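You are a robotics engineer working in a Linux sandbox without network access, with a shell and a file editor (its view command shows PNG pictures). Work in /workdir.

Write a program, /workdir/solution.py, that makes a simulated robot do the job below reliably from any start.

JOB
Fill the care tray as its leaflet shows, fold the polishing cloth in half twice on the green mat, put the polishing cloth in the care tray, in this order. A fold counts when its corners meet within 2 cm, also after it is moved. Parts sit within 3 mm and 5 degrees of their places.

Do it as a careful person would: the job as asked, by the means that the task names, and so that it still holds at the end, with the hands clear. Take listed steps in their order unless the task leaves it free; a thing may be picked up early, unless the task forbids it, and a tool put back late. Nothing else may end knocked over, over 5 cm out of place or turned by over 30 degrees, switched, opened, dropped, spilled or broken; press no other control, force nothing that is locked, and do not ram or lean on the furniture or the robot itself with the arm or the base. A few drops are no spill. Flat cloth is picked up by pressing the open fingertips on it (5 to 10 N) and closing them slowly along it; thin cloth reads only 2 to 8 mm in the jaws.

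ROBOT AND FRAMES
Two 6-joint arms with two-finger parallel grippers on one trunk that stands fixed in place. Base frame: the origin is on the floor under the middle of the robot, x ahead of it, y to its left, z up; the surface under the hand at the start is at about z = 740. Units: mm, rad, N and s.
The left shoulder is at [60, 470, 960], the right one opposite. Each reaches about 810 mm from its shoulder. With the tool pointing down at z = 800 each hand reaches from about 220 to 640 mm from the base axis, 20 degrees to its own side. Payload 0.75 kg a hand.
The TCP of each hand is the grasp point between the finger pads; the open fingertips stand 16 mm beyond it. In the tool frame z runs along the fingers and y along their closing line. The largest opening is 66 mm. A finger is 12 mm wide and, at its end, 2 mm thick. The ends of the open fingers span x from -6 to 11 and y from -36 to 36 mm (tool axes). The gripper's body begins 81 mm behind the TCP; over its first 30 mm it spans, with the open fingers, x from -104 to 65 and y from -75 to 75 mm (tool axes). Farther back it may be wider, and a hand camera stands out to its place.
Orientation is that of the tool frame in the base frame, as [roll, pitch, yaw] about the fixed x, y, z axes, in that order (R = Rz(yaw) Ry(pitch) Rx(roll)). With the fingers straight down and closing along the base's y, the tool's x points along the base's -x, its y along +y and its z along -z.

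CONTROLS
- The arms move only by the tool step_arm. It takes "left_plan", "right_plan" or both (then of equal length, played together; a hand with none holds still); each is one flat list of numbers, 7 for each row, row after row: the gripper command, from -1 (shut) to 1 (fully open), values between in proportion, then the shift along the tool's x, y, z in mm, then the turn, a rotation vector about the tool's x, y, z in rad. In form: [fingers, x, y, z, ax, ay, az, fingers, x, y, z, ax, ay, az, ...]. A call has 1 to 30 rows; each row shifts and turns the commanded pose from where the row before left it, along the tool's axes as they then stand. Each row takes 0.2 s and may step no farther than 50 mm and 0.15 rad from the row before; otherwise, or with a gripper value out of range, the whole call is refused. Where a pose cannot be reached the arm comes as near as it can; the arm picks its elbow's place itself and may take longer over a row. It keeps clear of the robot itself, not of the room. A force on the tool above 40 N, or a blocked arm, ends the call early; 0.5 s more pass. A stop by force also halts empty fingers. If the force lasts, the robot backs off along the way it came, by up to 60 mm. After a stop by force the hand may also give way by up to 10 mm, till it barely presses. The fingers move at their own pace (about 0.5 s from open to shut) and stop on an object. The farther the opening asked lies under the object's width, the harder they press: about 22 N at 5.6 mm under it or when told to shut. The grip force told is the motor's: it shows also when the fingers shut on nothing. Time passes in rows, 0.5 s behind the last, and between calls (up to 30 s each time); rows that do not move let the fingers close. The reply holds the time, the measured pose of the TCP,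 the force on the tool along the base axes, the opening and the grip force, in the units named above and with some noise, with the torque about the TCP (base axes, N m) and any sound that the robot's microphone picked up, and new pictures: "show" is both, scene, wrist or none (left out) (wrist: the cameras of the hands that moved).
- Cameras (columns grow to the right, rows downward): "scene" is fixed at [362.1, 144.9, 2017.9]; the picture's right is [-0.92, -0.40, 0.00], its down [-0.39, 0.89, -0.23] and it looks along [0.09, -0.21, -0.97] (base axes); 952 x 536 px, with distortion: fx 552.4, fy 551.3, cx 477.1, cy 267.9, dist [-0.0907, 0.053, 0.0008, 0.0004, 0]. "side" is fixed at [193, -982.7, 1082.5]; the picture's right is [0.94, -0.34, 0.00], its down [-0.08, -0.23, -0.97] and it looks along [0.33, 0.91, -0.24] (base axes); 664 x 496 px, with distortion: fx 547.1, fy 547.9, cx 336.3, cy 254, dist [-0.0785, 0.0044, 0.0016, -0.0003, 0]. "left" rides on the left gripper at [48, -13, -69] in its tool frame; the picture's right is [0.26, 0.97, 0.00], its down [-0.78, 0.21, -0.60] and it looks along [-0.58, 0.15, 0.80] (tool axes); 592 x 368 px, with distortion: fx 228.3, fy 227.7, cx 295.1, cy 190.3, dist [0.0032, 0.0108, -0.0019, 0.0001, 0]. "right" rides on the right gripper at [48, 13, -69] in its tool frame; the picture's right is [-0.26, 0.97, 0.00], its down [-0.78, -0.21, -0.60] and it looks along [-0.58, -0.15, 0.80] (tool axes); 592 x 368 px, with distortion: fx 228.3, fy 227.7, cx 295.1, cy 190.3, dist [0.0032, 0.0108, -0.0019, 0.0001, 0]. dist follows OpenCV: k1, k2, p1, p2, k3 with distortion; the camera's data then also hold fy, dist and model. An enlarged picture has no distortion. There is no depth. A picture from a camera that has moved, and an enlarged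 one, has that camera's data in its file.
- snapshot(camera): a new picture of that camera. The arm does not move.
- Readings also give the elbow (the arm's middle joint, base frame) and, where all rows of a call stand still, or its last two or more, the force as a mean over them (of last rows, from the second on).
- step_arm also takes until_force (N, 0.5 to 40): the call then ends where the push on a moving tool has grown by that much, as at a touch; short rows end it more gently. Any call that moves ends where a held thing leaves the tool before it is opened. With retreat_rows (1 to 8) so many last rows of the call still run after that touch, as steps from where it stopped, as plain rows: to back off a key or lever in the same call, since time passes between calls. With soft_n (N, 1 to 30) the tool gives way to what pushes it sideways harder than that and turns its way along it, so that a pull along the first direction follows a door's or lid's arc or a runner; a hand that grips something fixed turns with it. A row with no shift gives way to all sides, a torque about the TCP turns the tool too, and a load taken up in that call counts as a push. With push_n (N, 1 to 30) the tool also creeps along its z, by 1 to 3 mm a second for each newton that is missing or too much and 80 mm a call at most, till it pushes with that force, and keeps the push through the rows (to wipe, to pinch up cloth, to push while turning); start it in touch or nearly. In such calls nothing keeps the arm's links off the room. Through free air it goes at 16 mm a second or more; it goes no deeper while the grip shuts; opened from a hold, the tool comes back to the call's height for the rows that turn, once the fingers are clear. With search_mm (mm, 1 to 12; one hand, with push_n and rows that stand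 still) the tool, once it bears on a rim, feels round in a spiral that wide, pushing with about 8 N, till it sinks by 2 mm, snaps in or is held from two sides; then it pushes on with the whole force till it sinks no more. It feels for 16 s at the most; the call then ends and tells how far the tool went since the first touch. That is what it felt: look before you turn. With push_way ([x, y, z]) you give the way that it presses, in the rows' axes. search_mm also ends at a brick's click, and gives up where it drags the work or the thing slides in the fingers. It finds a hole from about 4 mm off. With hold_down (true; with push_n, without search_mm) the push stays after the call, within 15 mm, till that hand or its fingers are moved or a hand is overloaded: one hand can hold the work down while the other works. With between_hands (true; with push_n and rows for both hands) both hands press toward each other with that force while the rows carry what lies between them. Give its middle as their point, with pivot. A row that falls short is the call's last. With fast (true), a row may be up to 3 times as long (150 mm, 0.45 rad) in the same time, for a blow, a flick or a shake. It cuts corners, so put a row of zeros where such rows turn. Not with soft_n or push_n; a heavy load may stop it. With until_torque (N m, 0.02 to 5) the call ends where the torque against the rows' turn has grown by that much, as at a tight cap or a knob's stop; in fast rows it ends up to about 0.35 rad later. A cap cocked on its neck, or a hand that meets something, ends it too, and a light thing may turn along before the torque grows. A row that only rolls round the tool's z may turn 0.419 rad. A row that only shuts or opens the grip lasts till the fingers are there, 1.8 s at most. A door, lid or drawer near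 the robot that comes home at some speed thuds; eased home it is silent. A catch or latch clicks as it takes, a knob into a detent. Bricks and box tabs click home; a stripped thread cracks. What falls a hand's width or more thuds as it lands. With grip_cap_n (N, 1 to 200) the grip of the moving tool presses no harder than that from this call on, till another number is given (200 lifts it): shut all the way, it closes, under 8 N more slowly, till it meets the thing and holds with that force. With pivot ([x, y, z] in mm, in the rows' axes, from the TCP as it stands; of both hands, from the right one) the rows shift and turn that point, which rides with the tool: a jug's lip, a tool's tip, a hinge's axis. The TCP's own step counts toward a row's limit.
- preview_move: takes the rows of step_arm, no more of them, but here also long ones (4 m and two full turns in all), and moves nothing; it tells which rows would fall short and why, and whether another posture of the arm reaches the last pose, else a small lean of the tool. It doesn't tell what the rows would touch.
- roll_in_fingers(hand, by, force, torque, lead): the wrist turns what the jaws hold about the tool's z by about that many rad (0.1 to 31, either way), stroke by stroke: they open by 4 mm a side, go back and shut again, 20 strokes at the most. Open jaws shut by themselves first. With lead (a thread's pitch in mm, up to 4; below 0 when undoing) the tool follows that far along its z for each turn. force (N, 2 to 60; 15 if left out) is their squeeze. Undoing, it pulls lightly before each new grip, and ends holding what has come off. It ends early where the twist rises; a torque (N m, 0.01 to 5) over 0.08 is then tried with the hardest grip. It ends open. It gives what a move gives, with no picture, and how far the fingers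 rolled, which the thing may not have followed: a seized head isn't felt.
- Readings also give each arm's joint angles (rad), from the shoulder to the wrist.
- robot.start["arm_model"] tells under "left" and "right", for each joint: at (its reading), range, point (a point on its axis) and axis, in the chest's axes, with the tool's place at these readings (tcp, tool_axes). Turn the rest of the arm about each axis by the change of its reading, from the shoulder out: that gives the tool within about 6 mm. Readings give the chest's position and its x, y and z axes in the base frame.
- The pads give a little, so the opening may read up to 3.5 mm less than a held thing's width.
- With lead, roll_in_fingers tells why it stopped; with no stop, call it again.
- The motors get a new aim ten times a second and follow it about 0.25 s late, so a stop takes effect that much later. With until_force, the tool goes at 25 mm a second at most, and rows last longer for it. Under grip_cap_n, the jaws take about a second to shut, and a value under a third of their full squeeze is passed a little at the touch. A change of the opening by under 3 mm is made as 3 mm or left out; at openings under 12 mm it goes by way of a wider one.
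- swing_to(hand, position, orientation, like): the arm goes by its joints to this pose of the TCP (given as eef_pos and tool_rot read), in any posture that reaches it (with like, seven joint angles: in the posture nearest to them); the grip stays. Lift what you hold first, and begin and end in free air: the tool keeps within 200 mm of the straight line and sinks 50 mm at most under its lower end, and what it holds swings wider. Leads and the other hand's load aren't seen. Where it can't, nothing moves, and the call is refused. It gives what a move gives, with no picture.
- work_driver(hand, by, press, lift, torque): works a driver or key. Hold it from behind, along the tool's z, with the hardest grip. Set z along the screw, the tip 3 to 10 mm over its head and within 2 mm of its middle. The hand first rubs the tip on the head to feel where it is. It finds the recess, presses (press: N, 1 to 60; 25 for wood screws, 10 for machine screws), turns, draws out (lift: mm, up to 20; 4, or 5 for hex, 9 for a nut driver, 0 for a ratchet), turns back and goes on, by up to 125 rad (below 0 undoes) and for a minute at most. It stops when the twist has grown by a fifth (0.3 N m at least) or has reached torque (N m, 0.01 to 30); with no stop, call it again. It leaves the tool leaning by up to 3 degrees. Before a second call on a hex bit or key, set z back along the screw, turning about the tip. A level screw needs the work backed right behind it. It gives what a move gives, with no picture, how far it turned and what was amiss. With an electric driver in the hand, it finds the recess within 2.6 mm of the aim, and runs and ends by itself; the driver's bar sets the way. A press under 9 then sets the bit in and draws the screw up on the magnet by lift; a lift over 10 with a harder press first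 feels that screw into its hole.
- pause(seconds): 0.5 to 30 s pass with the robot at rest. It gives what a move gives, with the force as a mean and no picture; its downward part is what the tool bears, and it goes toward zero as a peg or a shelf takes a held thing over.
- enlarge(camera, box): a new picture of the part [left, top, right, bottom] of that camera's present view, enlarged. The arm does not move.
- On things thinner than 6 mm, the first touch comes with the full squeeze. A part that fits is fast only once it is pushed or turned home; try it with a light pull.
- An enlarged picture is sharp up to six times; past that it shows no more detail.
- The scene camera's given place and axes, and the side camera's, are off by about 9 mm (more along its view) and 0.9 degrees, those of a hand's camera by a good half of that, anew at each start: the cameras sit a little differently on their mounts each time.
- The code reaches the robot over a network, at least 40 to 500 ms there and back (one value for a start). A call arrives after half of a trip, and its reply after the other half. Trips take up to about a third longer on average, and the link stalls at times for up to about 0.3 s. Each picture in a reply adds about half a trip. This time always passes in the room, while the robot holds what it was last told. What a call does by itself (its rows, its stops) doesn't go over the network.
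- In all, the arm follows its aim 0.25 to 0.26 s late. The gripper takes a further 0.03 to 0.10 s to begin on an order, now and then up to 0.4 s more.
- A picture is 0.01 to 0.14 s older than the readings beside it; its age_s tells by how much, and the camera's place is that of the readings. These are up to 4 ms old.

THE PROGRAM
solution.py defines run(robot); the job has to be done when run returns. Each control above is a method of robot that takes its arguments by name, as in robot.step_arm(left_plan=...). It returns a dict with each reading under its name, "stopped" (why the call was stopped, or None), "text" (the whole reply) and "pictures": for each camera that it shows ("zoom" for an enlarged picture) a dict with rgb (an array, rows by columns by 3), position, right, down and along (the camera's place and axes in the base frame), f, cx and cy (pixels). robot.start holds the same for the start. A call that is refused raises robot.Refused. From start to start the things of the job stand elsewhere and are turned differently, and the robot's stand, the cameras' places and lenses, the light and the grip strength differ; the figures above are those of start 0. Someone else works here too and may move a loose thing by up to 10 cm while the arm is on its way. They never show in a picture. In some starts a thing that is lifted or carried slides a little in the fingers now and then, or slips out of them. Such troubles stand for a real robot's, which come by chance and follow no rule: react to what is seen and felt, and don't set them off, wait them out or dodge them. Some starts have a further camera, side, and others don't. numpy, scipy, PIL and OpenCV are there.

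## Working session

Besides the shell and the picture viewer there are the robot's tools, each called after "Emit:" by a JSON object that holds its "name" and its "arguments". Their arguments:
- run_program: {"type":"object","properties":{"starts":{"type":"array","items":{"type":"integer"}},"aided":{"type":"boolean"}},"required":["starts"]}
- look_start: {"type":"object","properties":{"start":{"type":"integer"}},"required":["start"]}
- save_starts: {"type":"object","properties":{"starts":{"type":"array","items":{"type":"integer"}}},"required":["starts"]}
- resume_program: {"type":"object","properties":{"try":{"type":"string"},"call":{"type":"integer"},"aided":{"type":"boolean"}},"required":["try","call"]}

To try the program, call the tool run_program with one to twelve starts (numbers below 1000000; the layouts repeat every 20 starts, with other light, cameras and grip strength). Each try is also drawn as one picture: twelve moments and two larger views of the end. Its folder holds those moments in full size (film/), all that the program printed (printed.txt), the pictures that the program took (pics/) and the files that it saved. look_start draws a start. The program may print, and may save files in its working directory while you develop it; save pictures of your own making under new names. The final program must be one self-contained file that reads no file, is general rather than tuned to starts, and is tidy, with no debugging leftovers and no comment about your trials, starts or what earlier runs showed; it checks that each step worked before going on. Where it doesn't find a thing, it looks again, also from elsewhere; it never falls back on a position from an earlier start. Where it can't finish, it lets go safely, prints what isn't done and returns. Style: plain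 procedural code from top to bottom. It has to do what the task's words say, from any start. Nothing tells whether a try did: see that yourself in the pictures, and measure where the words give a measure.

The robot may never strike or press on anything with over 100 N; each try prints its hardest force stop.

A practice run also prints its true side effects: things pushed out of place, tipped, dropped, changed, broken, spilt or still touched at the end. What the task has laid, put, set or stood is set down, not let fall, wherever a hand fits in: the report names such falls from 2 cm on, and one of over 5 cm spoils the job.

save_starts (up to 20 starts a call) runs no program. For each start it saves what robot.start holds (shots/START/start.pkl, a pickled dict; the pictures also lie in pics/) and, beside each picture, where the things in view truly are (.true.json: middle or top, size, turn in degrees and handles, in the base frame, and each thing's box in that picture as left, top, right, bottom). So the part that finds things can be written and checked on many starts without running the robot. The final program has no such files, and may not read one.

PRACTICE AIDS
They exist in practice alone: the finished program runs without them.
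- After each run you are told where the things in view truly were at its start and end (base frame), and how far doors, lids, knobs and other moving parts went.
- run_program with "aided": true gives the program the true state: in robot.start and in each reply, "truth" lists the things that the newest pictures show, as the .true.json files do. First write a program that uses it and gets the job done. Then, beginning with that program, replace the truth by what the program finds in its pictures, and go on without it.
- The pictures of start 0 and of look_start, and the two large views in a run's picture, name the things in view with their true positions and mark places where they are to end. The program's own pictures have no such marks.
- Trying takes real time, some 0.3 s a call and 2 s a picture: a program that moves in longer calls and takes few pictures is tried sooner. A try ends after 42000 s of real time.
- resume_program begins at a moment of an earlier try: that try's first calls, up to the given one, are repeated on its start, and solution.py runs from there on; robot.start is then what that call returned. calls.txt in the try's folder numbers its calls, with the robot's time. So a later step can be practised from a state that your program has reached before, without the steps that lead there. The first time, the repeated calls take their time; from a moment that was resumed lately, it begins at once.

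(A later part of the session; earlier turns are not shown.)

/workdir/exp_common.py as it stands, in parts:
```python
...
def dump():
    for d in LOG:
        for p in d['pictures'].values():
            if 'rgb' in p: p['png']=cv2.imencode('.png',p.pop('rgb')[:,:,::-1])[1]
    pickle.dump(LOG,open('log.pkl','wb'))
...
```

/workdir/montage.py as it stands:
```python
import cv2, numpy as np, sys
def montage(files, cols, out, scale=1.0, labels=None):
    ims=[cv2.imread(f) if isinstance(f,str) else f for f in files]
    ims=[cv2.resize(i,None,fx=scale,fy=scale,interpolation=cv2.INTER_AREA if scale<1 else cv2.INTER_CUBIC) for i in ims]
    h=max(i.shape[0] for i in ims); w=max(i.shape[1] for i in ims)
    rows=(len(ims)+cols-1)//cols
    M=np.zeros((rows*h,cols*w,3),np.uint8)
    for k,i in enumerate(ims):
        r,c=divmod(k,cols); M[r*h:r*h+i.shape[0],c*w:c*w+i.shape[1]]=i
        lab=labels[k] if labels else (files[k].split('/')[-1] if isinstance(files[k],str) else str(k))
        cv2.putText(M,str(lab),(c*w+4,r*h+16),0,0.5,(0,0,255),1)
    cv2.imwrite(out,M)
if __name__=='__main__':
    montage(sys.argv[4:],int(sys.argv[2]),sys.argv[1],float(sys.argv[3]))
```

View /workdir/v/a.png

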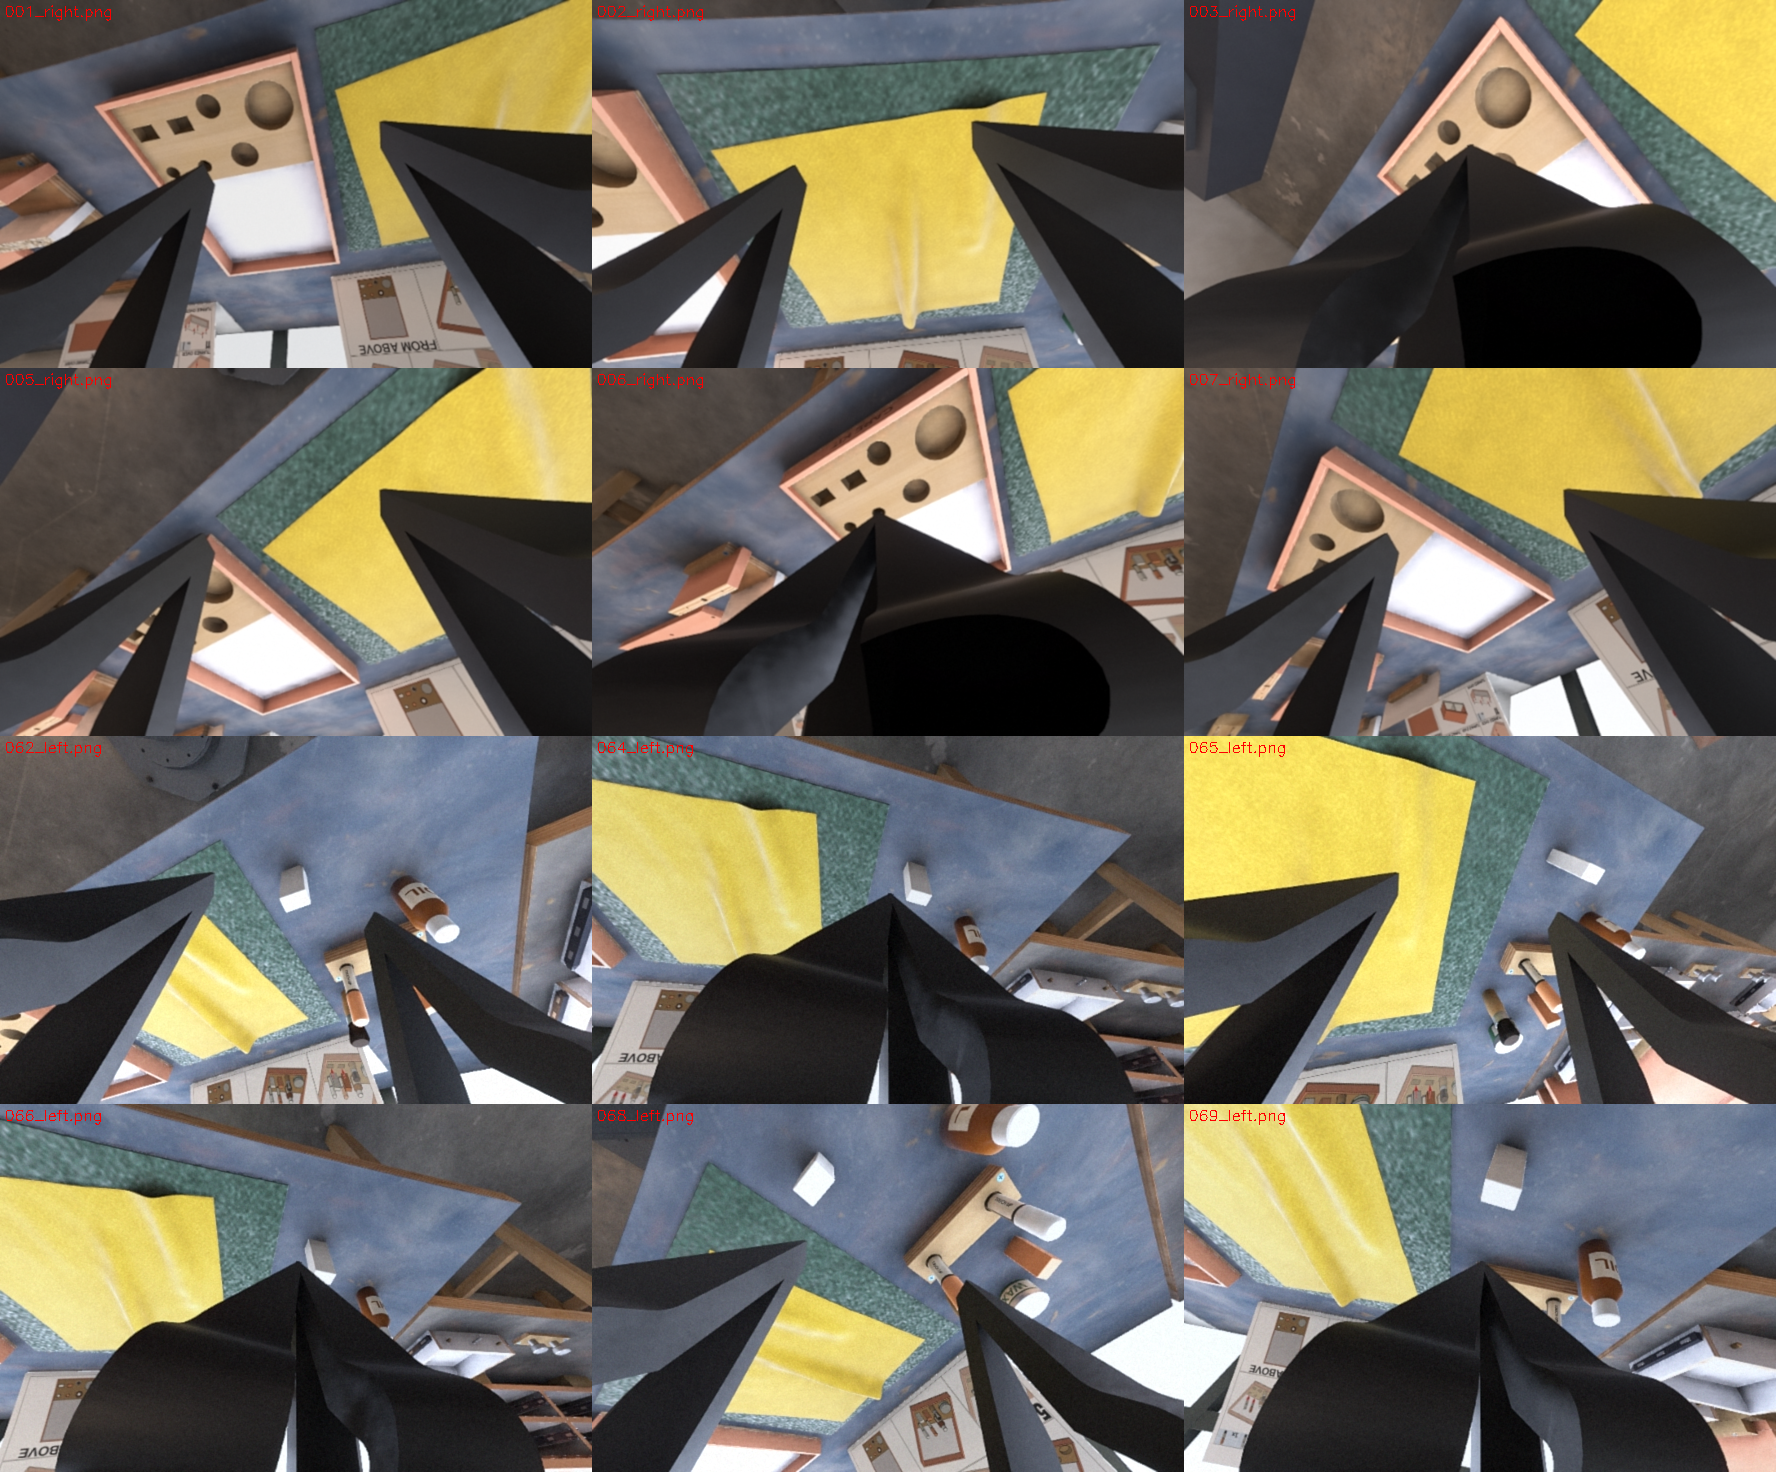

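```bash
cd /workdir; cat > dv.py <<'E'
import numpy as np, cv2, pickle, json
from scipy.spatial.transform import Rotation as Rot
from scipy.optimize import least_squares
from scipy import ndimage as ndi
from montage import montage
np.set_printoptions(precision=2,suppress=True,linewidth=170)
def load(run):
    L=pickle.load(open(f'{run}/log.pkl','rb'))
    for d in L:
        for p in d.get('pictures',{}).values():
            if 'png' in p: p['rgb']=cv2.imdecode(p['png'],1)[:,:,::-1]
    return L
def truth(d): return {t['name']+('_top' if 'top' in t else ''):t for t in d['truth']}
def camera(p):
    U,_,V=np.linalg.svd(np.array([p['right'],p['down'],p['along']]).T)
    return dict(R=U@V,p=np.array(p['position'],float),f=np.array([p['f'],p.get('fy',p['f'])]),c=np.array([p['cx'],p['cy']]),k=np.array(p.get('dist',[0]*5),float),rgb=p['rgb'])
def project(c,P):
    d=(np.asarray(P,float)-c['p'])@c['R']; z=np.maximum(d[...,2],1e-3)
    x,y=d[...,0]/z,d[...,1]/z; r=np.minimum(x*x+y*y,4); k=c['k']
    s=1+r*(k[0]+r*(k[1]+r*k[4]))
    return np.stack([x*s+2*k[2]*x*y+k[3]*(r+2*x*x),y*s+2*k[3]*x*y+k[2]*(r+2*y*y)],-1)*c['f']+c['c']
def moved(c,x):
    c=dict(c); c['R']=Rot.from_rotvec(x[3:6]).as_matrix()@c['R']; c['p']=c['p']+x[:3]; return c
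def sample(img,uv):
    uv=np.asarray(uv,np.float32); s=uv.shape[:-1]
    m=uv.reshape(s[0],-1,2) if len(s)>1 else uv[:,None]
    o=cv2.remap(img,m[...,0],m[...,1],cv2.INTER_LINEAR,borderMode=cv2.BORDER_CONSTANT,borderValue=(np.nan,)*3 if img.dtype==np.float32 else 0)
    return o.reshape(s+img.shape[2:])
def ortho(c,x0,x1,y0,y1,z,res=1):
    X,Y=np.meshgrid(np.arange(x1,x0,-res),np.arange(y1,y0,-res),indexing='ij')
    return sample(np.ascontiguousarray(c['rgb']),project(c,np.stack([X,Y,X*0+z],-1)))
def feats(rgb):
    a=cv2.GaussianBlur(rgb.astype(np.float32),(0,0),0.6); R,G,B=a[...,0],a[...,1],a[...,2]; S=R+G+B+40
    return dict(green=(G-R)/S*3-np.abs(G-B)/S*0-np.maximum(B-G,0)/S*3, red=(R-G)/S*3, blue=(B-R)/S*3, lum=np.log(S))
def line(a,b,n,side):
    a,b=np.array(a,float),np.array(b,float); t=np.linspace(0.04,0.96,n)[:,None]
    return a+(b-a)*t, np.tile(np.array(side,float),(n,1)), np.tile((b-a)/np.linalg.norm(b-a),(n,1))
def rect(c,hx,hy,z,n,which='fblr',s=1):
    x,y=c[:2];o=[]
    if 'f' in which:o.append(line([x-hx,y-hy,z],[x-hx,y+hy,z],n,[s,0,0]))
    if 'b' in which:o.append(line([x+hx,y-hy,z],[x+hx,y+hy,z],n,[-s,0,0]))
    if 'l' in which:o.append(line([x-hx,y+hy,z],[x+hx,y+hy,z],n,[0,-s,0]))
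    if 'r' in which:o.append(line([x-hx,y-hy,z],[x+hx,y-hy,z],n,[0,s,0]))
    return [np.concatenate(k) for k in zip(*o)]
def search(c,F,P,I,T,rng,w,thr,bad=None):
    uv=project(c,P); t=project(c,P+T)-uv; t/=np.linalg.norm(t,axis=1,keepdims=True)+1e-9
    n=np.stack([-t[:,1],t[:,0]],1); n*=np.sign(((project(c,P+I)-uv)*n).sum(1))[:,None]
    s=np.arange(-rng-w,rng+w+.01,.5); pts=uv[:,None]+s[None,:,None]*n[:,None]
    v=sum(sample(F,pts+k*t[:,None]) for k in(-1,0,1))/3
    m=int(w*2); ker=np.r_[-np.linspace(0,1,m+1)[1:]**.5,0,np.linspace(1,0,m+1)[:-1]**.5]; ker/=ker[ker>0].sum()
    g=np.lib.stride_tricks.sliding_window_view(v,2*m+1,axis=1)@ker
    g=np.nan_to_num(g,nan=-1); j=g.argmax(1); r=np.arange(len(P)); jj=np.clip(j,1,g.shape[1]-2)
    a,b,cc=g[r,jj-1],g[r,jj],g[r,jj+1]; ok=(j==jj)&(b>thr)&(a>-1)&(cc>-1)&(((P-c['p'])@c['R'])[:,2]>20)
    d=s[jj+m]+.25*(a-cc)/np.minimum(a-2*b+cc,-1e-9)
    return ok,uv+d[:,None]*n,n
E
cat > a1.py <<'E'
from dv import *
L=load('runs/003_start2')
mat=np.array([470,-15.]);tray=np.array([470,-320.])
out=[];ims=[]
for d in L[1:]:
    h=d['hand']
    if h not in d['pictures']: continue
    c0=camera(d['pictures'][h]); c=c0; F=feats(c['rgb'])
    dark=ndi.binary_dilation(ndi.binary_opening(cv2.GaussianBlur(c['rgb'],(0,0),1).max(2)<62,iterations=3),iterations=2)
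    for f in F.values(): f[dark]=np.nan
    M=[('green',*rect(mat,175,180,742,60),.08),('red',*rect(tray,165,106,770,40,'lr' ),.15),('red',*rect(tray,165,106,770,30,'b' ),.15)]
    for rng,w,sc in [(30,4,8),(20,3,4),(8,2,1.5),(3,2,.5),(2,2,.3)]:
        Ps,Us,Ns=[],[],[]
        for f,P,I,T,thr in M:
            ok,u,n=search(c,F[f],P,I,T,rng,w,thr)
            if f=='red': ok&=((c['p']-P)*I).sum(1)>0
            Ps+=[P[ok]];Us+=[u[ok]];Ns+=[n[ok]]
        P,U,N=map(np.concatenate,(Ps,Us,Ns))
        res=lambda x:np.r_[((project(moved(c0,x),P)-U)*N).sum(1),x[:3]/30*sc,x[3:]/.15*sc]
        x0=np.r_[c['p']-c0['p'],Rot.from_matrix(c['R']@c0['R'].T).as_rotvec()]
        s=least_squares(res,x0,loss='cauchy',f_scale=sc,x_scale=[1,1,1,.005,.005,.005]); c=moved(c0,s.x)
    cov=np.linalg.inv(s.jac.T@s.jac)*.3**2
    Rt=Rot.from_euler('xyz',d[h+'_tool_rot']).as_matrix()
    print(h,len(P),np.round(np.median(abs(s.fun)),2),s.x[:3],np.degrees(s.x[3:]),'tool',Rt.T@s.x[:3],np.degrees(Rt.T@s.x[3:]),np.sqrt(np.diag(cov))[:3].max().round(2))
    im=cv2.resize(c['rgb'][:,:,::-1],None,fx=1,fy=1)
    for u in U: cv2.circle(im,tuple(np.round(u).astype(int)),1,(0,0,255),-1)
    ims.append(im); out.append((d,c0,c,cov))
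montage(ims[:6]+ims[-6:],3,'v/a.png')
pickle.dump(out,open('/tmp/a1.pkl','wb'))
E
python3 a1.py
```

```text
right 138 0.16 [ -1.67   9.32 -19.85] [-2.52 -3.92  1.39] tool [ 1.49  9.49 19.79] [ 2.53 -3.94 -1.33] 0.58
right 168 0.13 [  1.76   7.71 -12.61] [-1.19 -2.55  1.22] tool [-4.52  6.17 12.77] [ 1.78 -2.17 -1.23] 0.18
right 45 0.07 [ 0.55 -3.4   0.5 ] [-1.2  -0.5   1.52] tool [-2.2  -2.66 -0.4 ] [ 1.03 -1.38 -1.01] 28.6
right 140 0.14 [  3.    28.68 -11.43] [-1.92 -2.25  1.3 ] tool [ 7.77 27.42 12.25] [ 0.97 -2.8  -1.28] 0.88
right 94 0.17 [-1.52 -9.95 18.85] [-0.62 -0.2   2.32] tool [ -5.06  -9.37 -18.53] [ 0.06 -0.28 -2.39] 40.62
right 119 0.14 [-12.94  -3.2  -20.04] [-1.3  -5.3   2.51] tool [  9.93 -10.81  19.08] [-2.19 -4.98 -2.54] 1.42
right 63 0.06 [ 0.11 -7.13 -4.7 ] [ 0.17 -1.45  2.12] tool [ 3.09 -5.77  5.49] [-0.02 -1.81 -1.82] 30.0
right 66 0.1 [  2.34   0.33 -16.16] [-0.96 -3.8   1.69] tool [ 2.29  3.2  15.85] [-1.44 -3.9  -0.95] 1.0
right 47 0.08 [-0.88 -8.34 -7.04] [ 0.29 -1.86  1.77] tool [ 0.86 -6.52  8.76] [-0.26 -2.21 -1.31] 29.2
right 174 0.31 [ -0.19  27.56 -30.54] [-1.99 -4.79  0.95] tool [ 0.95 29.82 28.33] [ 1.98 -4.85 -0.64] 0.63
right 66 0.09 [-0.78  2.4  -3.25] [-2.24 -1.6   1.19] tool [-1.37  1.71  3.48] [ 2.96 -0.32 -0.39] 4.14
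right 175 0.18 [5.55 2.94 5.29] [-2.9   0.25  1.08] tool [-6.2   3.18 -4.34] [ 2.71  1.35 -0.67] 0.75
right 104 0.1 [ 0.82 15.57 -4.09] [-2.6  -2.84  0.99] tool [-4.42 14.92  4.19] [ 3.21 -2.19 -0.85] 10.05
right 114 0.1 [ 19.03   4.82 -13.3 ] [-2.34 -1.91  1.67] tool [-8.88 13.88 17.05] [ 0.39 -2.82 -1.96] 0.9
right 97 0.09 [  1.25   6.04 -11.72] [-1.57 -2.49  1.02] tool [ 1.    1.78 13.08] [-0.1  -2.49 -1.87] 0.95
right 78 0.08 [ 23.87 -15.48 -20.32] [ 1.39 -1.13  1.28] tool [-30.47  -6.88  15.7 ] [-1.53 -0.31 -1.54] 1.31
right 49 0.07 [  8.17  -0.93 -12.82] [-1.6  -1.89  1.59] tool [-8.72  3.81 11.9 ] [ 0.44 -2.45 -1.55] 11.58
right 133 0.12 [  0.41   1.94 -15.53] [-0.93 -2.58  1.54] tool [-4.37  0.4  15.03] [ 1.14 -2.49 -1.55] 3.16
right 79 0.11 [ 8.2   5.61 -6.75] [-1.77 -1.35  0.98] tool [-4.63  7.46  8.2 ] [ 0.9  -1.83 -1.33] 0.98
right 84 0.07 [14.82 -5.24 -9.68] [-0.41 -1.69  1.86] tool [-14.88   3.69  10.29] [-0.6  -1.8  -1.69] 0.63
right 50 0.09 [ -0.23  -3.71 -15.49] [-0.43 -1.15  1.89] tool [-4.55 -4.53 14.58] [ 0.86 -1.08 -1.78] 30.0
right 172 0.11 [  1.27   7.67 -12.16] [-2.01 -2.46  1.  ] tool [ 0.27  6.5  12.88] [ 0.74 -3.06 -1.07] 0.41
right 29 0.1 [ 17.32  37.81 -72.72] [-4.25 -3.42  1.3 ] tool [-16.47  46.86  67.46] [ 3.48 -4.37 -0.53] 39.02
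right 123 0.14 [ 14.49  38.81 -16.19] [-4.08 -2.13  1.02] tool [-9.58 41.14 13.93] [ 3.7  -2.44 -1.6 ] 1.3
right 17 0.05 [-0.03  0.08 -0.02] [ 0.02 -0.06  1.93] tool [0.04 0.08 0.02] [-0.13  0.05 -1.93] 30.0
right 68 0.46 [  2.44  -4.38 -15.25] [-0.02 -3.05  5.95] tool [-0.64 -7.09 14.39] [-0.83 -1.9  -6.36] 1.09
right 38 0.08 [ -0.6   -3.27 -10.34] [ 0.85 -3.82  1.26] tool [ 1.49 -2.36 10.5 ] [ 0.82 -3.87 -1.08] 30.02
right 88 0.21 [ 13.62  33.07 -28.98] [-7.68 -3.43  2.02] tool [-21.92  27.62  29.59] [ 8.09 -0.31 -3.07] 0.69
right 71 0.13 [ 5.38  1.32 -7.92] [-1.01 -2.15  1.38] tool [-2.37  3.73  8.59] [-0.57 -2.29 -1.39] 6.84
right 145 0.16 [ -1.8   49.66 -41.01] [-6.34 -3.74  0.26] tool [14.09 39.31 49.07] [ 3.63 -6.4   0.32] 1.35
right 85 0.1 [-9.92 25.71 32.55] [-7.99 -2.4   0.5 ] tool [ 13.09  36.22 -18.33] [ 8.02 -2.28 -0.62] 12.3
right 138 0.11 [  3.16   5.57 -11.74] [-0.95 -2.28  1.75] tool [-5.34  3.26 11.82] [ 1.9  -1.54 -1.79] 0.51
right 41 0.07 [-0.06 -9.2   0.16] [-0.2  -0.31  1.9 ] tool [ 1.04 -8.9   2.09] [ 0.73 -0.66 -1.67] 30.0
right 69 0.13 [22.71 26.45 30.12] [-1.09  4.44  1.66] tool [ -5.27  32.25 -32.49] [ 3.01  3.59 -1.33] 1.59
right 40 0.1 [ 25.27 -83.76  -5.14] [17.1   3.15  4.08] tool [-39.05 -77.09  14.6 ] [-14.85   3.87  -9.14] 31.33
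right 158 0.14 [  1.8    8.08 -10.34] [-2.17 -2.21  1.12] tool [ 0.84  4.5  12.43] [ 0.81 -2.65 -1.78] 0.61
right 104 0.13 [  0.54  34.05 -32.66] [-3.8  -4.21  0.12] tool [-5.03 38.48 26.84] [ 3.63 -4.2   1.14] 0.7
right 100 0.14 [  4.16   9.81 -12.54] [-2.44 -2.98  1.36] tool [-4.19  9.72 12.6 ] [ 2.6  -2.8  -1.45] 0.73
right 60 0.09 [ 1.95 33.23 -8.01] [-2.76 -2.78  1.12] tool [-9.54 30.98 11.02] [ 3.25 -1.89 -1.57] 0.95
right 88 0.15 [  7.92 -13.14   8.84] [-0.02 -0.37  3.22] tool [ -8.73 -13.86  -6.73] [-0.55 -0.52 -3.15] 5.07
right 117 0.21 [  8.06  36.79 -21.07] [-2.69 -4.18 -0.19] tool [-1.16 35.41 24.64] [ 2.77 -3.98 -1.12] 0.92
right 82 0.11 [ 33.27 -13.95 -21.91] [ 1.11 -1.02  1.32] tool [-33.39 -14.1   21.63] [-1.11 -1.   -1.33] 2.46
left 32 0.09 [-1.67 -1.08 -1.31] [-0.23  0.96 -1.89] tool [ 1.67 -1.1   1.3 ] [0.23 0.93 1.91] 29.09
left 142 0.13 [ 35.76   5.92 -13.34] [-0.33  2.45 -1.59] tool [-31.8   17.17  13.65] [1.12 1.93 1.91] 1.0
left 151 0.19 [  9.5   42.58 -35.56] [-4.4   1.67 -3.06] tool [12.67 37.33 40.17] [ 5.26 -0.18  1.94] 0.7
left 137 0.2 [-19.91 -11.47 -46.24] [-0.45 -4.48  0.43] tool [  7.23 -22.86  45.73] [-2.48 -3.73 -0.58] 1.14
left 71 0.13 [-10.47   8.1  -51.68] [-0.34 -4.34 -1.92] tool [17.51  6.16 50.02] [ 0.64 -4.4   1.67] 6.5
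left 102 0.1 [-2.96  5.18 -2.08] [-1.07  1.46 -1.87] tool [1.9 4.5 4. ] [0.6  0.88 2.37] 1.6
left 74 0.12 [-1.8  2.8 -1.7] [ 0.22  1.36 -1.67] tool [2.09 2.57 1.73] [0.06 1.14 1.84] 4.5
left 137 0.16 [-21.35  -5.53 -18.33] [ 1.38 -2.52 -0.15] tool [  4.81 -24.77  13.63] [-2.88 -0.03  0.04] 0.97
left 61 0.2 [ 33.44   3.06 -28.08] [-1.66  0.98 -1.72] tool [-23.31   9.96  35.69] [2.16 0.97 1.02] 4.49
left 134 0.19 [ 29.23  -3.61 -30.18] [-1.33  1.04 -1.58] tool [-14.47  24.8   30.88] [ 1.46 -0.88  1.56] 2.25
left 55 0.13 [-3.74  4.62 -6.44] [-1.38  0.91 -1.61] tool [4.47 3.59 6.63] [1.52 0.58 1.65] 29.37
left 136 0.22 [-19.17  -5.34 -40.6 ] [-0.27 -4.   -0.91] tool [ 9.31 -8.63 43.4 ] [-1.88 -3.46  1.17] 1.58
left 136 0.09 [ 1.55  3.18 -2.47] [-0.54  1.17 -1.93] tool [2.17 3.09 2.08] [1.23 0.3  1.95] 4.63
left 167 0.13 [-3.6   2.7  -2.32] [-1.19  0.47 -1.6 ] tool [2.7  3.28 2.75] [0.73 0.75 1.77] 0.58
left 130 0.15 [ 2.88  7.99 -5.93] [ 0.89  1.07 -1.58] tool [6.54 3.96 6.98] [0.77 0.62 1.86] 6.54
left 202 0.32 [-10.83  16.6  -28.29] [-1.16 -2.12 -2.61] tool [18.76 -4.48 28.66] [-1.54 -2.04  2.48] 0.47
left 107 0.13 [ 18.27  12.12 -67.23] [-5.62  2.99 -2.55] tool [ 3.31 22.58 66.93] [ 6.15 -2.26  2.03] 1.65
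left 153 0.13 [-2.5   2.08 -2.35] [-0.51  0.87 -1.85] tool [2.51 1.99 2.42] [0.47 0.89 1.85] 0.82
left 94 0.17 [  5.34  29.19 -40.9 ] [-5.18  1.06 -2.5 ] tool [ 2.03 32.56 38.59] [ 4.55 -1.18  3.49] 0.68
left 40 0.1 [ 0.03 10.33  5.45] [-1.83  2.47 -1.73] tool [-0.27 11.35 -2.77] [1.57 2.03 2.41] 19.97
left 86 0.11 [ -9.56   2.03 -40.32] [ 0.5  -3.86 -1.51] tool [16.07 -7.63 37.48] [-1.58 -3.67  1.22] 1.61
left 201 0.2 [-3.71  6.1  -4.42] [-1.66 -0.01 -1.81] tool [3.58 6.99 2.97] [1.31 0.49 2.01] 0.38
left 101 0.17 [ 14.67  22.38 -55.65] [-6.13  1.74 -3.03] tool [-8.68 33.25 51.31] [6.24 0.08 3.29] 0.94
left 154 0.29 [-12.97   9.19 -55.04] [-1.07 -4.67 -1.81] tool [17.98 -2.49 54.34] [-1.78 -4.49  1.68] 1.61
left 80 0.13 [-1.58  3.16 -3.62] [ 0.15  0.79 -1.71] tool [2.4  3.46 2.81] [0.36 0.86 1.65] 29.13
left 150 0.14 [-1.11  4.65 -3.97] [-0.09  1.21 -1.73] tool [2.92 3.47 4.24] [0.62 0.89 1.81] 11.09
left 56 0.09 [-1.92  3.32  1.21] [-0.74  1.66 -1.53] tool [ 1.4   3.74 -0.45] [0.44 1.42 1.86] 22.13
left 111 0.25 [-38.78  -6.99 -73.46] [  0.41 -10.27   0.64] tool [ 41.47 -49.17  53.03] [-7.9  -6.61  0.22] 2.2
left 137 0.11 [-4.8   8.21 -8.12] [-1.33  0.19 -1.88] tool [8.87 2.02 8.58] [ 0.82 -0.74  2.03] 0.9
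left 195 0.28 [-17.9    9.66 -43.47] [-0.44 -3.6  -1.67] tool [ 20.43 -20.77  38.14] [-2.68 -2.73  1.15] 1.07
left 156 0.19 [ -3.92  22.17 -41.41] [-1.02 -1.85 -2.48] tool [22.01 11.86 39.95] [ 1.3  -2.48  1.67] 0.73
```

View /workdir/v/a.png

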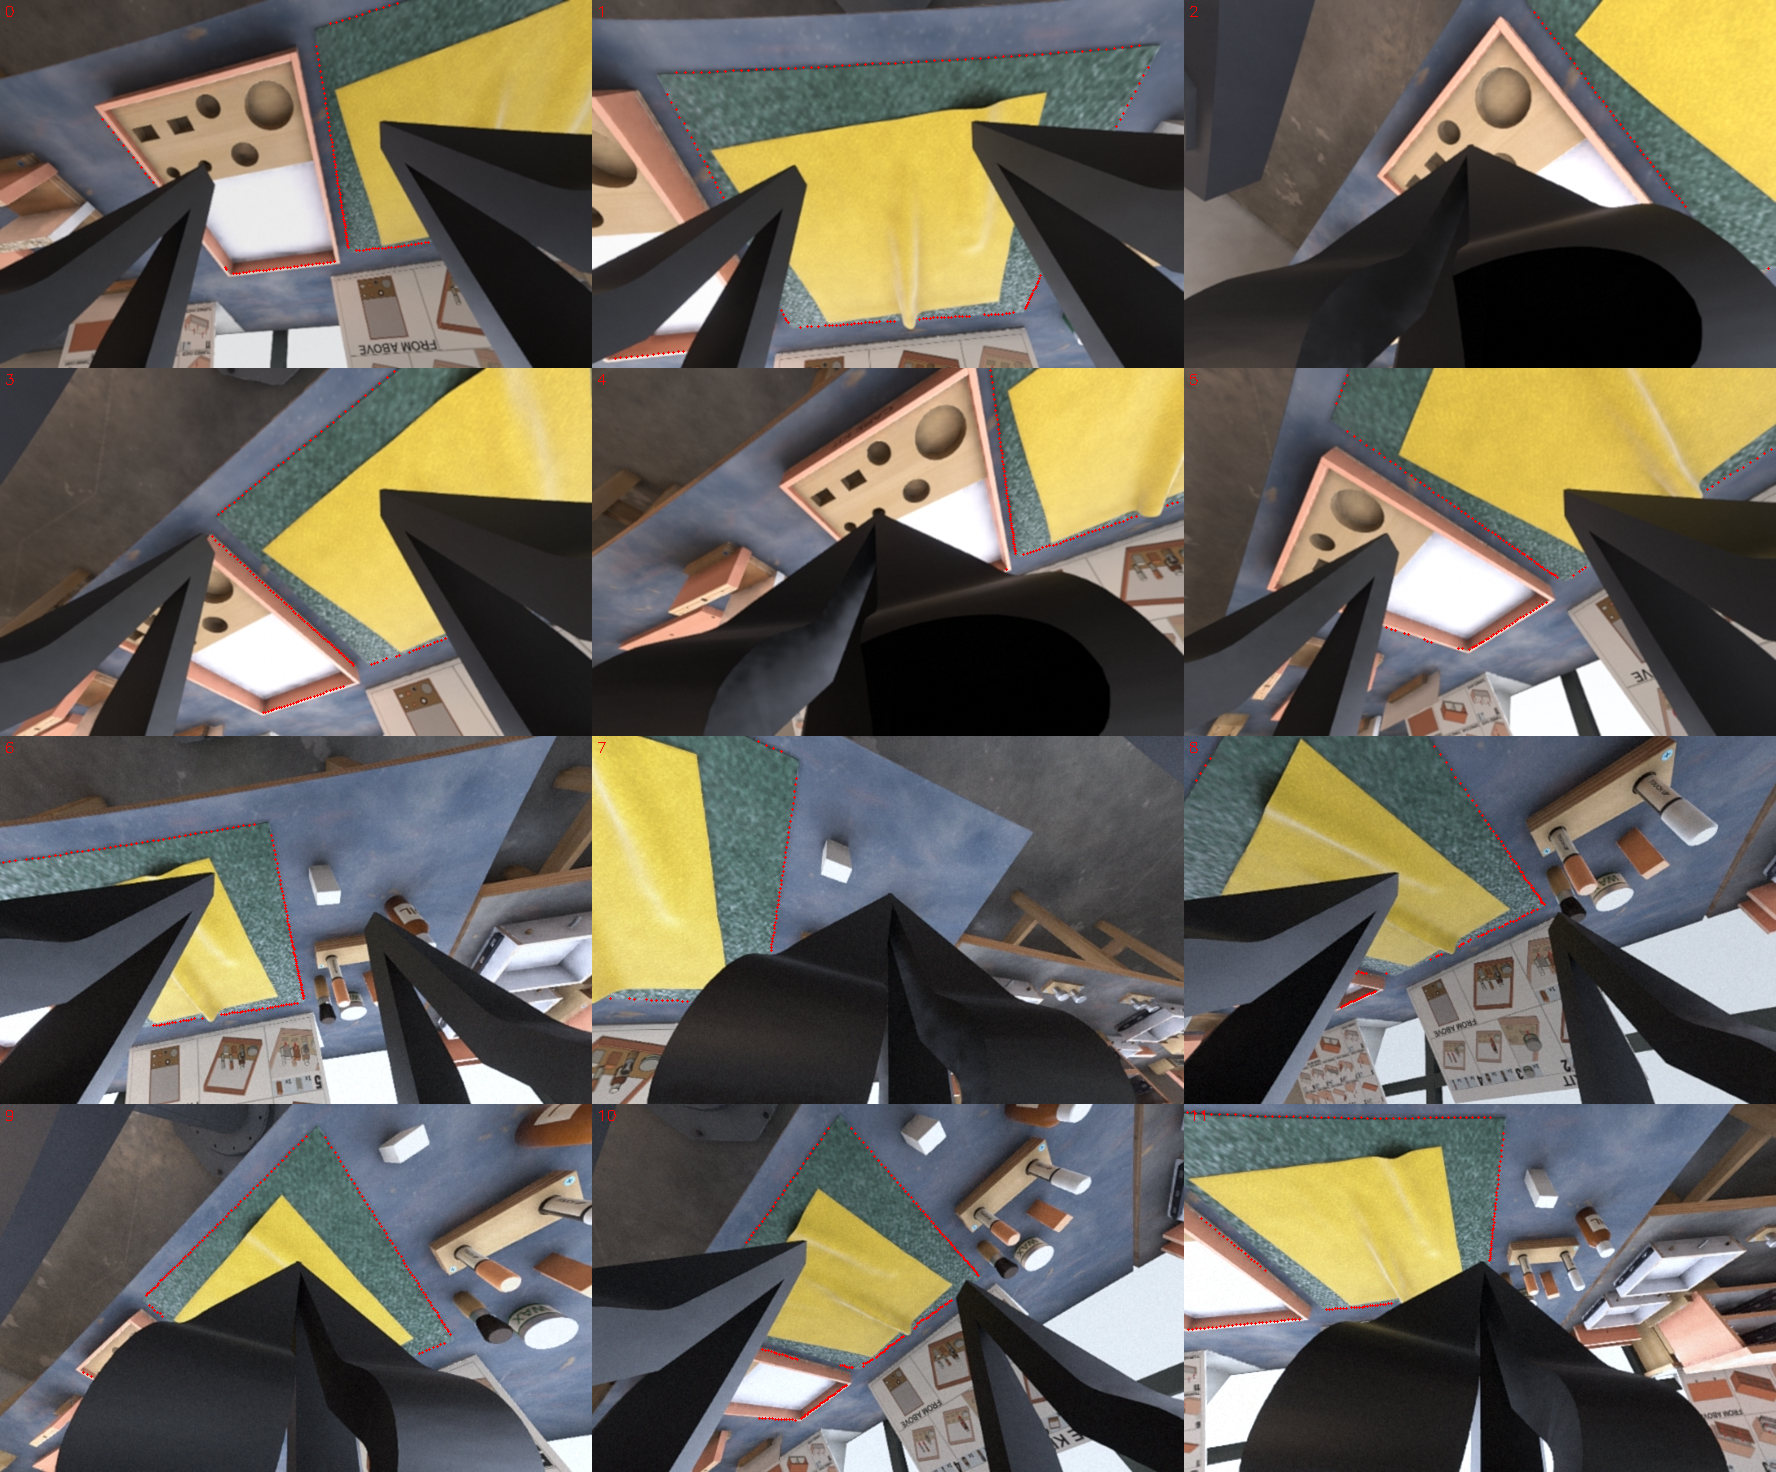

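```bash
cd /workdir; cat >> dv.py <<'E'
def rv(w):
    w=np.asarray(w,float); return Rot.from_rotvec(w.reshape(-1,3)).as_matrix().reshape(w.shape[:-1]+(3,3))
J=[0,1,3,4,5,6]
class Arm:
    def __init__(s,start,h):
        m=start['arm_model'][h]; s.h=h
        s.at=np.array(m['at'])[J]; s.pt=np.array(m['point'])[J]+[0,0,960]; s.ax=np.array(m['axis'])[J]; s.ax/=np.linalg.norm(s.ax,axis=1,keepdims=True)
        s.tcp=np.array(m['tcp'])+[0,0,960]; U,_,V=np.linalg.svd(np.array(m['tool_axes']).T); s.R=U@V
    def fk(s,q):
        R=np.eye(3);t=np.zeros(3);P=[];A=[]
        for i in range(6):
            P.append(R@s.pt[i]+t);A.append(R@s.ax[i])
            Q=Rot.from_rotvec(s.ax[i]*(q[i]-s.at[i])).as_matrix()
            t=t+R@(s.pt[i]-Q@s.pt[i]); R=R@Q
        return R@s.tcp+t,R@s.R,np.array(P),np.array(A)
def pose(r,h): return np.array(r[h+'_eef_pos']), Rot.from_euler('xyz',r[h+'_tool_rot']).as_matrix()
def joints(r,h): return np.array(r[h+'_joint angles'])[J]
def masked_feats(rgb):
    F=feats(rgb)
    dark=ndi.binary_dilation(ndi.binary_opening(cv2.GaussianBlur(rgb,(0,0),1).max(2)<62,iterations=3),iterations=2)
    for f in F.values(): f[dark]=np.nan
    return F
E
cat > a2.py <<'E'
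from dv import *
import sys
L=load('runs/003_start2')
mat=np.array([470,-15.]);tray=np.array([470,-320.])
res_all={}
for h in ['right','left']:
    arm=Arm(L[0],h); D=[]
    e=[]
    for d in L[1:]:
        if d['hand']!=h or h not in d['pictures']: continue
        c0=camera(d['pictures'][h]); p,R=pose(d,h); p2,R2,P,A=arm.fk(joints(d,h))
        e.append(np.r_[p2-p,np.degrees(Rot.from_matrix(R2@R.T).as_rotvec()),R.T@(c0['p']-p)])
        # twist basis about camera position
        B=[np.r_[np.cross(A[i],c0['p']-P[i]),A[i]] for i in range(6)]
        B+=[np.r_[R[:,i],0,0,0] for i in range(3)]+[np.r_[0,0,0,R[:,i]] for i in range(3)]
        tq=lambda i,X:np.cross(X-P[i],[0,0,-1])@A[i]/300
        B+=[B[1]*tq(1,P[4]),B[2]*tq(2,P[4]),B[4]*tq(4,p)]
        D.append(dict(d=d,c0=c0,F=masked_feats(c0['rgb']),B=np.array(B).T))
    print(h,np.mean(e,0),np.std(e,0))
    sig=np.r_[[.04]*6,[4]*3,[.01]*3,[.02]*3]; x=np.zeros(len(sig))
    M=rect(mat,175,180,742,60)
    for rng,w,sc in [(30,4,8),(15,3,3),(8,2,1.5),(4,2,.7)]:
        for k in D:
            ok,u,n=search(moved(k['c0'],k['B']@x),k['F']['green'],*M,rng,w,.08); k['m']=(M[0][ok],u[ok],n[ok])
        def res(x): return np.concatenate([((project(moved(k['c0'],k['B']@x),k['m'][0])-k['m'][1])*k['m'][2]).sum(1)/3 for k in D]+[x/sig*sc/3])
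        s=least_squares(res,x,loss='cauchy',f_scale=sc/3,x_scale=sig); x=s.x
        print(np.median(abs(s.fun))*3,np.percentile(abs(s.fun),90)*3)
    print(np.degrees(x[:6]),x[6:9],np.degrees(x[9:]))
    res_all[h]=[(k['d'],k['c0'],moved(k['c0'],k['B']@x),k['B']) for k in D]
pickle.dump(res_all,open('/tmp/a2.pkl','wb'))
ims=[ortho(res_all['right'][i][2],290,490,-440,-200,764,.5)[:,:,::-1] for i in (0,4,7,14,17,19)]
montage(ims,3,'v/a.png')
E
python3 a2.py
```

```text
right [  0.06  -0.    -0.1   -0.    -0.    -0.02  48.09  11.92 -69.15] [0.29 0.25 0.31 0.05 0.07 0.06 0.32 0.21 0.23]
1.2118223452748123 13.580939890078415
0.36744551918108637 9.623157581867233
0.24442962676170724 0.6537336810542953
0.23315573856541444 0.6340144974604193
[ 0.89  0.3  -0.04 -2.17 -0.51  4.29] [-3.85 -2.03  8.07] [ 0.   -0.5  -4.08  0.02 -0.26 -0.11]
left [  0.11  -0.01   0.1    0.    -0.01   0.01  47.53 -11.87 -69.6 ] [0.29 0.25 0.3  0.06 0.05 0.06 0.43 0.19 0.21]
0.9106197284247308 5.993969019802161
0.36529703030007954 5.684921788020624
0.2458466722124418 0.8173726016399515
0.22418675521424858 0.5985705958257583
[-0.37  0.1  -0.01  0.78  0.17  1.56] [2.63 3.83 2.35] [ 0.35  0.28  3.94 -0.03  0.13 -0.17]
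```

View /workdir/v/a.png

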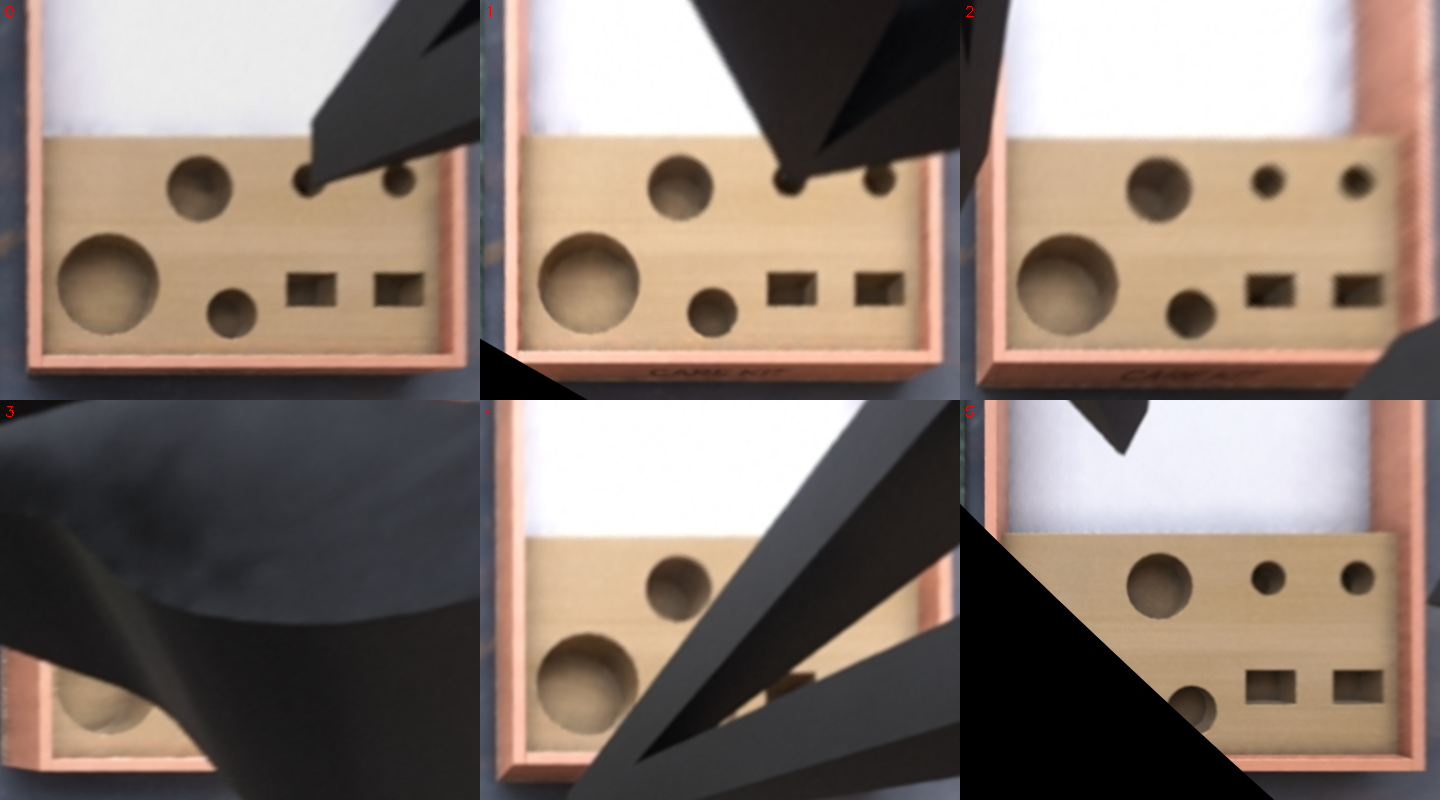

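```bash
cd /workdir; cat >> dv.py <<'E'
def ik(arm,p,R,q):
    q=np.array(q,float)
    for i in range(30):
        p2,R2,P,A=arm.fk(q); e=np.r_[p-p2,Rot.from_matrix(R@R2.T).as_rotvec()*200]
        Jm=np.vstack([np.cross(A,p2-P).T,A.T*200]); q+=np.linalg.solve(Jm.T@Jm+1e-2*np.eye(6),Jm.T@e)
        if abs(e).max()<1e-3: break
    return q
E
cat > a3.py <<'E'
from dv import *
import matplotlib; matplotlib.use('Agg'); import matplotlib.pyplot as plt
L=load('runs/003_start2')
fig,ax=plt.subplots(4,6,figsize=(18,10))
for hi,h in enumerate(['right','left']):
    arm=Arm(L[0],h); p0,R0=pose(L[0],h); Q=np.diag([-1.,1,-1])@R0.T
    E=[];S=[];T=[];G=[];prev=(p0,np.diag([-1.,1,-1]))
    for d in L[1:]:
        if d['hand']!=h: continue
        p,R=d['cmd']; p=Q@(p-p0)+p0+[0,0,0]; R=Q@R
        qr=joints(d,h); qc=ik(arm,p,R,qr)
        w=Rot.from_matrix(R.T@prev[1]).as_rotvec()
        qb=ik(arm,p+(prev[0]-p)*.3,R@rv(w*.3),qc); prev=(p,R)
        pp,RR,P,A=arm.fk(qr); Jm=np.vstack([np.cross(A,pp-P).T/1000,A.T])
        E.append(qr-qc);S.append(qc-qb);T.append(Jm.T@np.r_[d[h+'_mean force'],d[h+'_wrist_torque']]);G.append(Jm[2])
    E,S,T,G=map(np.array,(E,S,T,G))
    for j in range(6):
        ax[hi*2,j].scatter(np.clip(np.degrees(S[:,j]),-4,4),np.degrees(E[:,j]),c=G[:,j]); ax[hi*2+1,j].scatter(T[:,j],np.degrees(E[:,j]),c=G[:,j])
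plt.tight_layout();plt.savefig('v/a.png',dpi=70)
E
python3 a3.py
```

```text
Traceback (most recent call last):
  File "/workdir/a3.py", line 2, in <module>
    import matplotlib; matplotlib.use('Agg'); import matplotlib.pyplot as plt
    ^^^^^^^^^^^^^^^^^
ModuleNotFoundError: No module named 'matplotlib'
```

View /workdir/v/a.png

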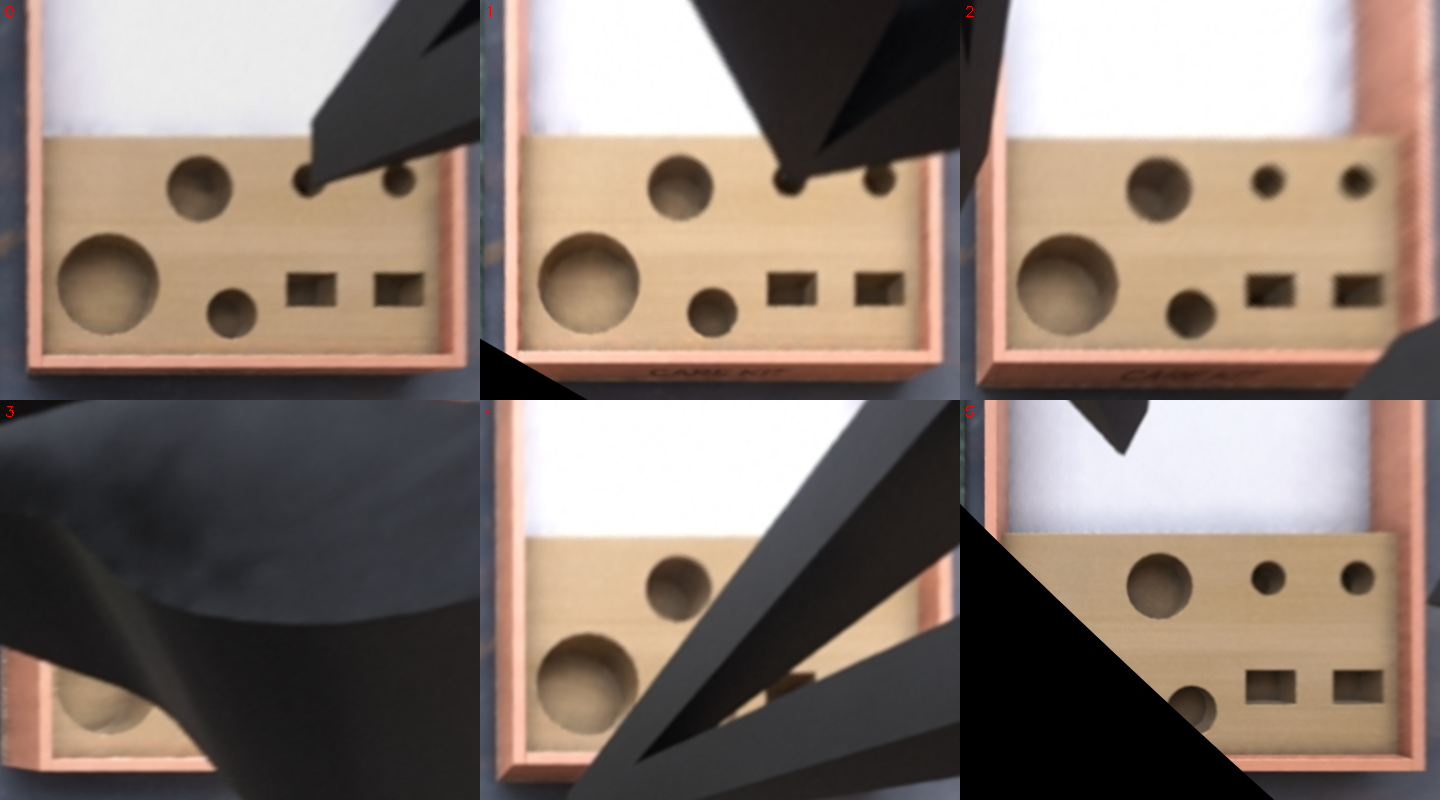

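```bash
cd /workdir; cat >> dv.py <<'E'
def plot(series,size=(260,200),title=''):
    W,H=size; im=np.full((H,W,3),255,np.uint8)
    xs=np.concatenate([np.ravel(s[0]) for s in series]);ys=np.concatenate([np.ravel(s[1]) for s in series])
    x0,x1,y0,y1=xs.min(),xs.max()+1e-9,ys.min(),ys.max()+1e-9
    f=lambda x,y:(int(10+(x-x0)/(x1-x0)*(W-20)),int(H-22-(y-y0)/(y1-y0)*(H-44)))
    cv2.line(im,f(x0,0),f(x1,0),(200,200,200));cv2.line(im,f(0,y0),f(0,y1),(200,200,200))
    for s,c in zip(series,[(200,0,0),(0,140,0),(0,0,220),(0,150,200),(150,0,150),(0,0,0)]):
        for x,y in zip(np.ravel(s[0]),np.ravel(s[1])): cv2.circle(im,f(x,y),2,c,-1)
    cv2.putText(im,f'x {x0:.3g}..{x1:.3g} y {y0:.3g}..{y1:.3g}',(2,H-4),0,.4,(0,0,0)); cv2.rectangle(im,(0,0),(W-1,H-1),(0,0,0))
    cv2.putText(im,title,(60,14),0,.4,(0,0,0))
    return im
E
python3 - <<'E'
s=open('a3.py').read()
s=s.replace("import matplotlib; matplotlib.use('Agg'); import matplotlib.pyplot as plt\n","").replace("fig,ax=plt.subplots(4,6,figsize=(18,10))","ims=[]")
s=s[:s.index("    for j in range(6):\n        ax")]+'''    ims+=[plot([(np.clip(np.degrees(S[:,j]),-4,4),np.degrees(E[:,j]))]) for j in range(6)]
    ims+=[plot([(T[:,j],np.degrees(E[:,j]))]) for j in range(6)]
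montage(ims,6,'v/a.png')
'''
open('a3.py','w').write(s)
E
python3 a3.py
```

```text
(no output)
```

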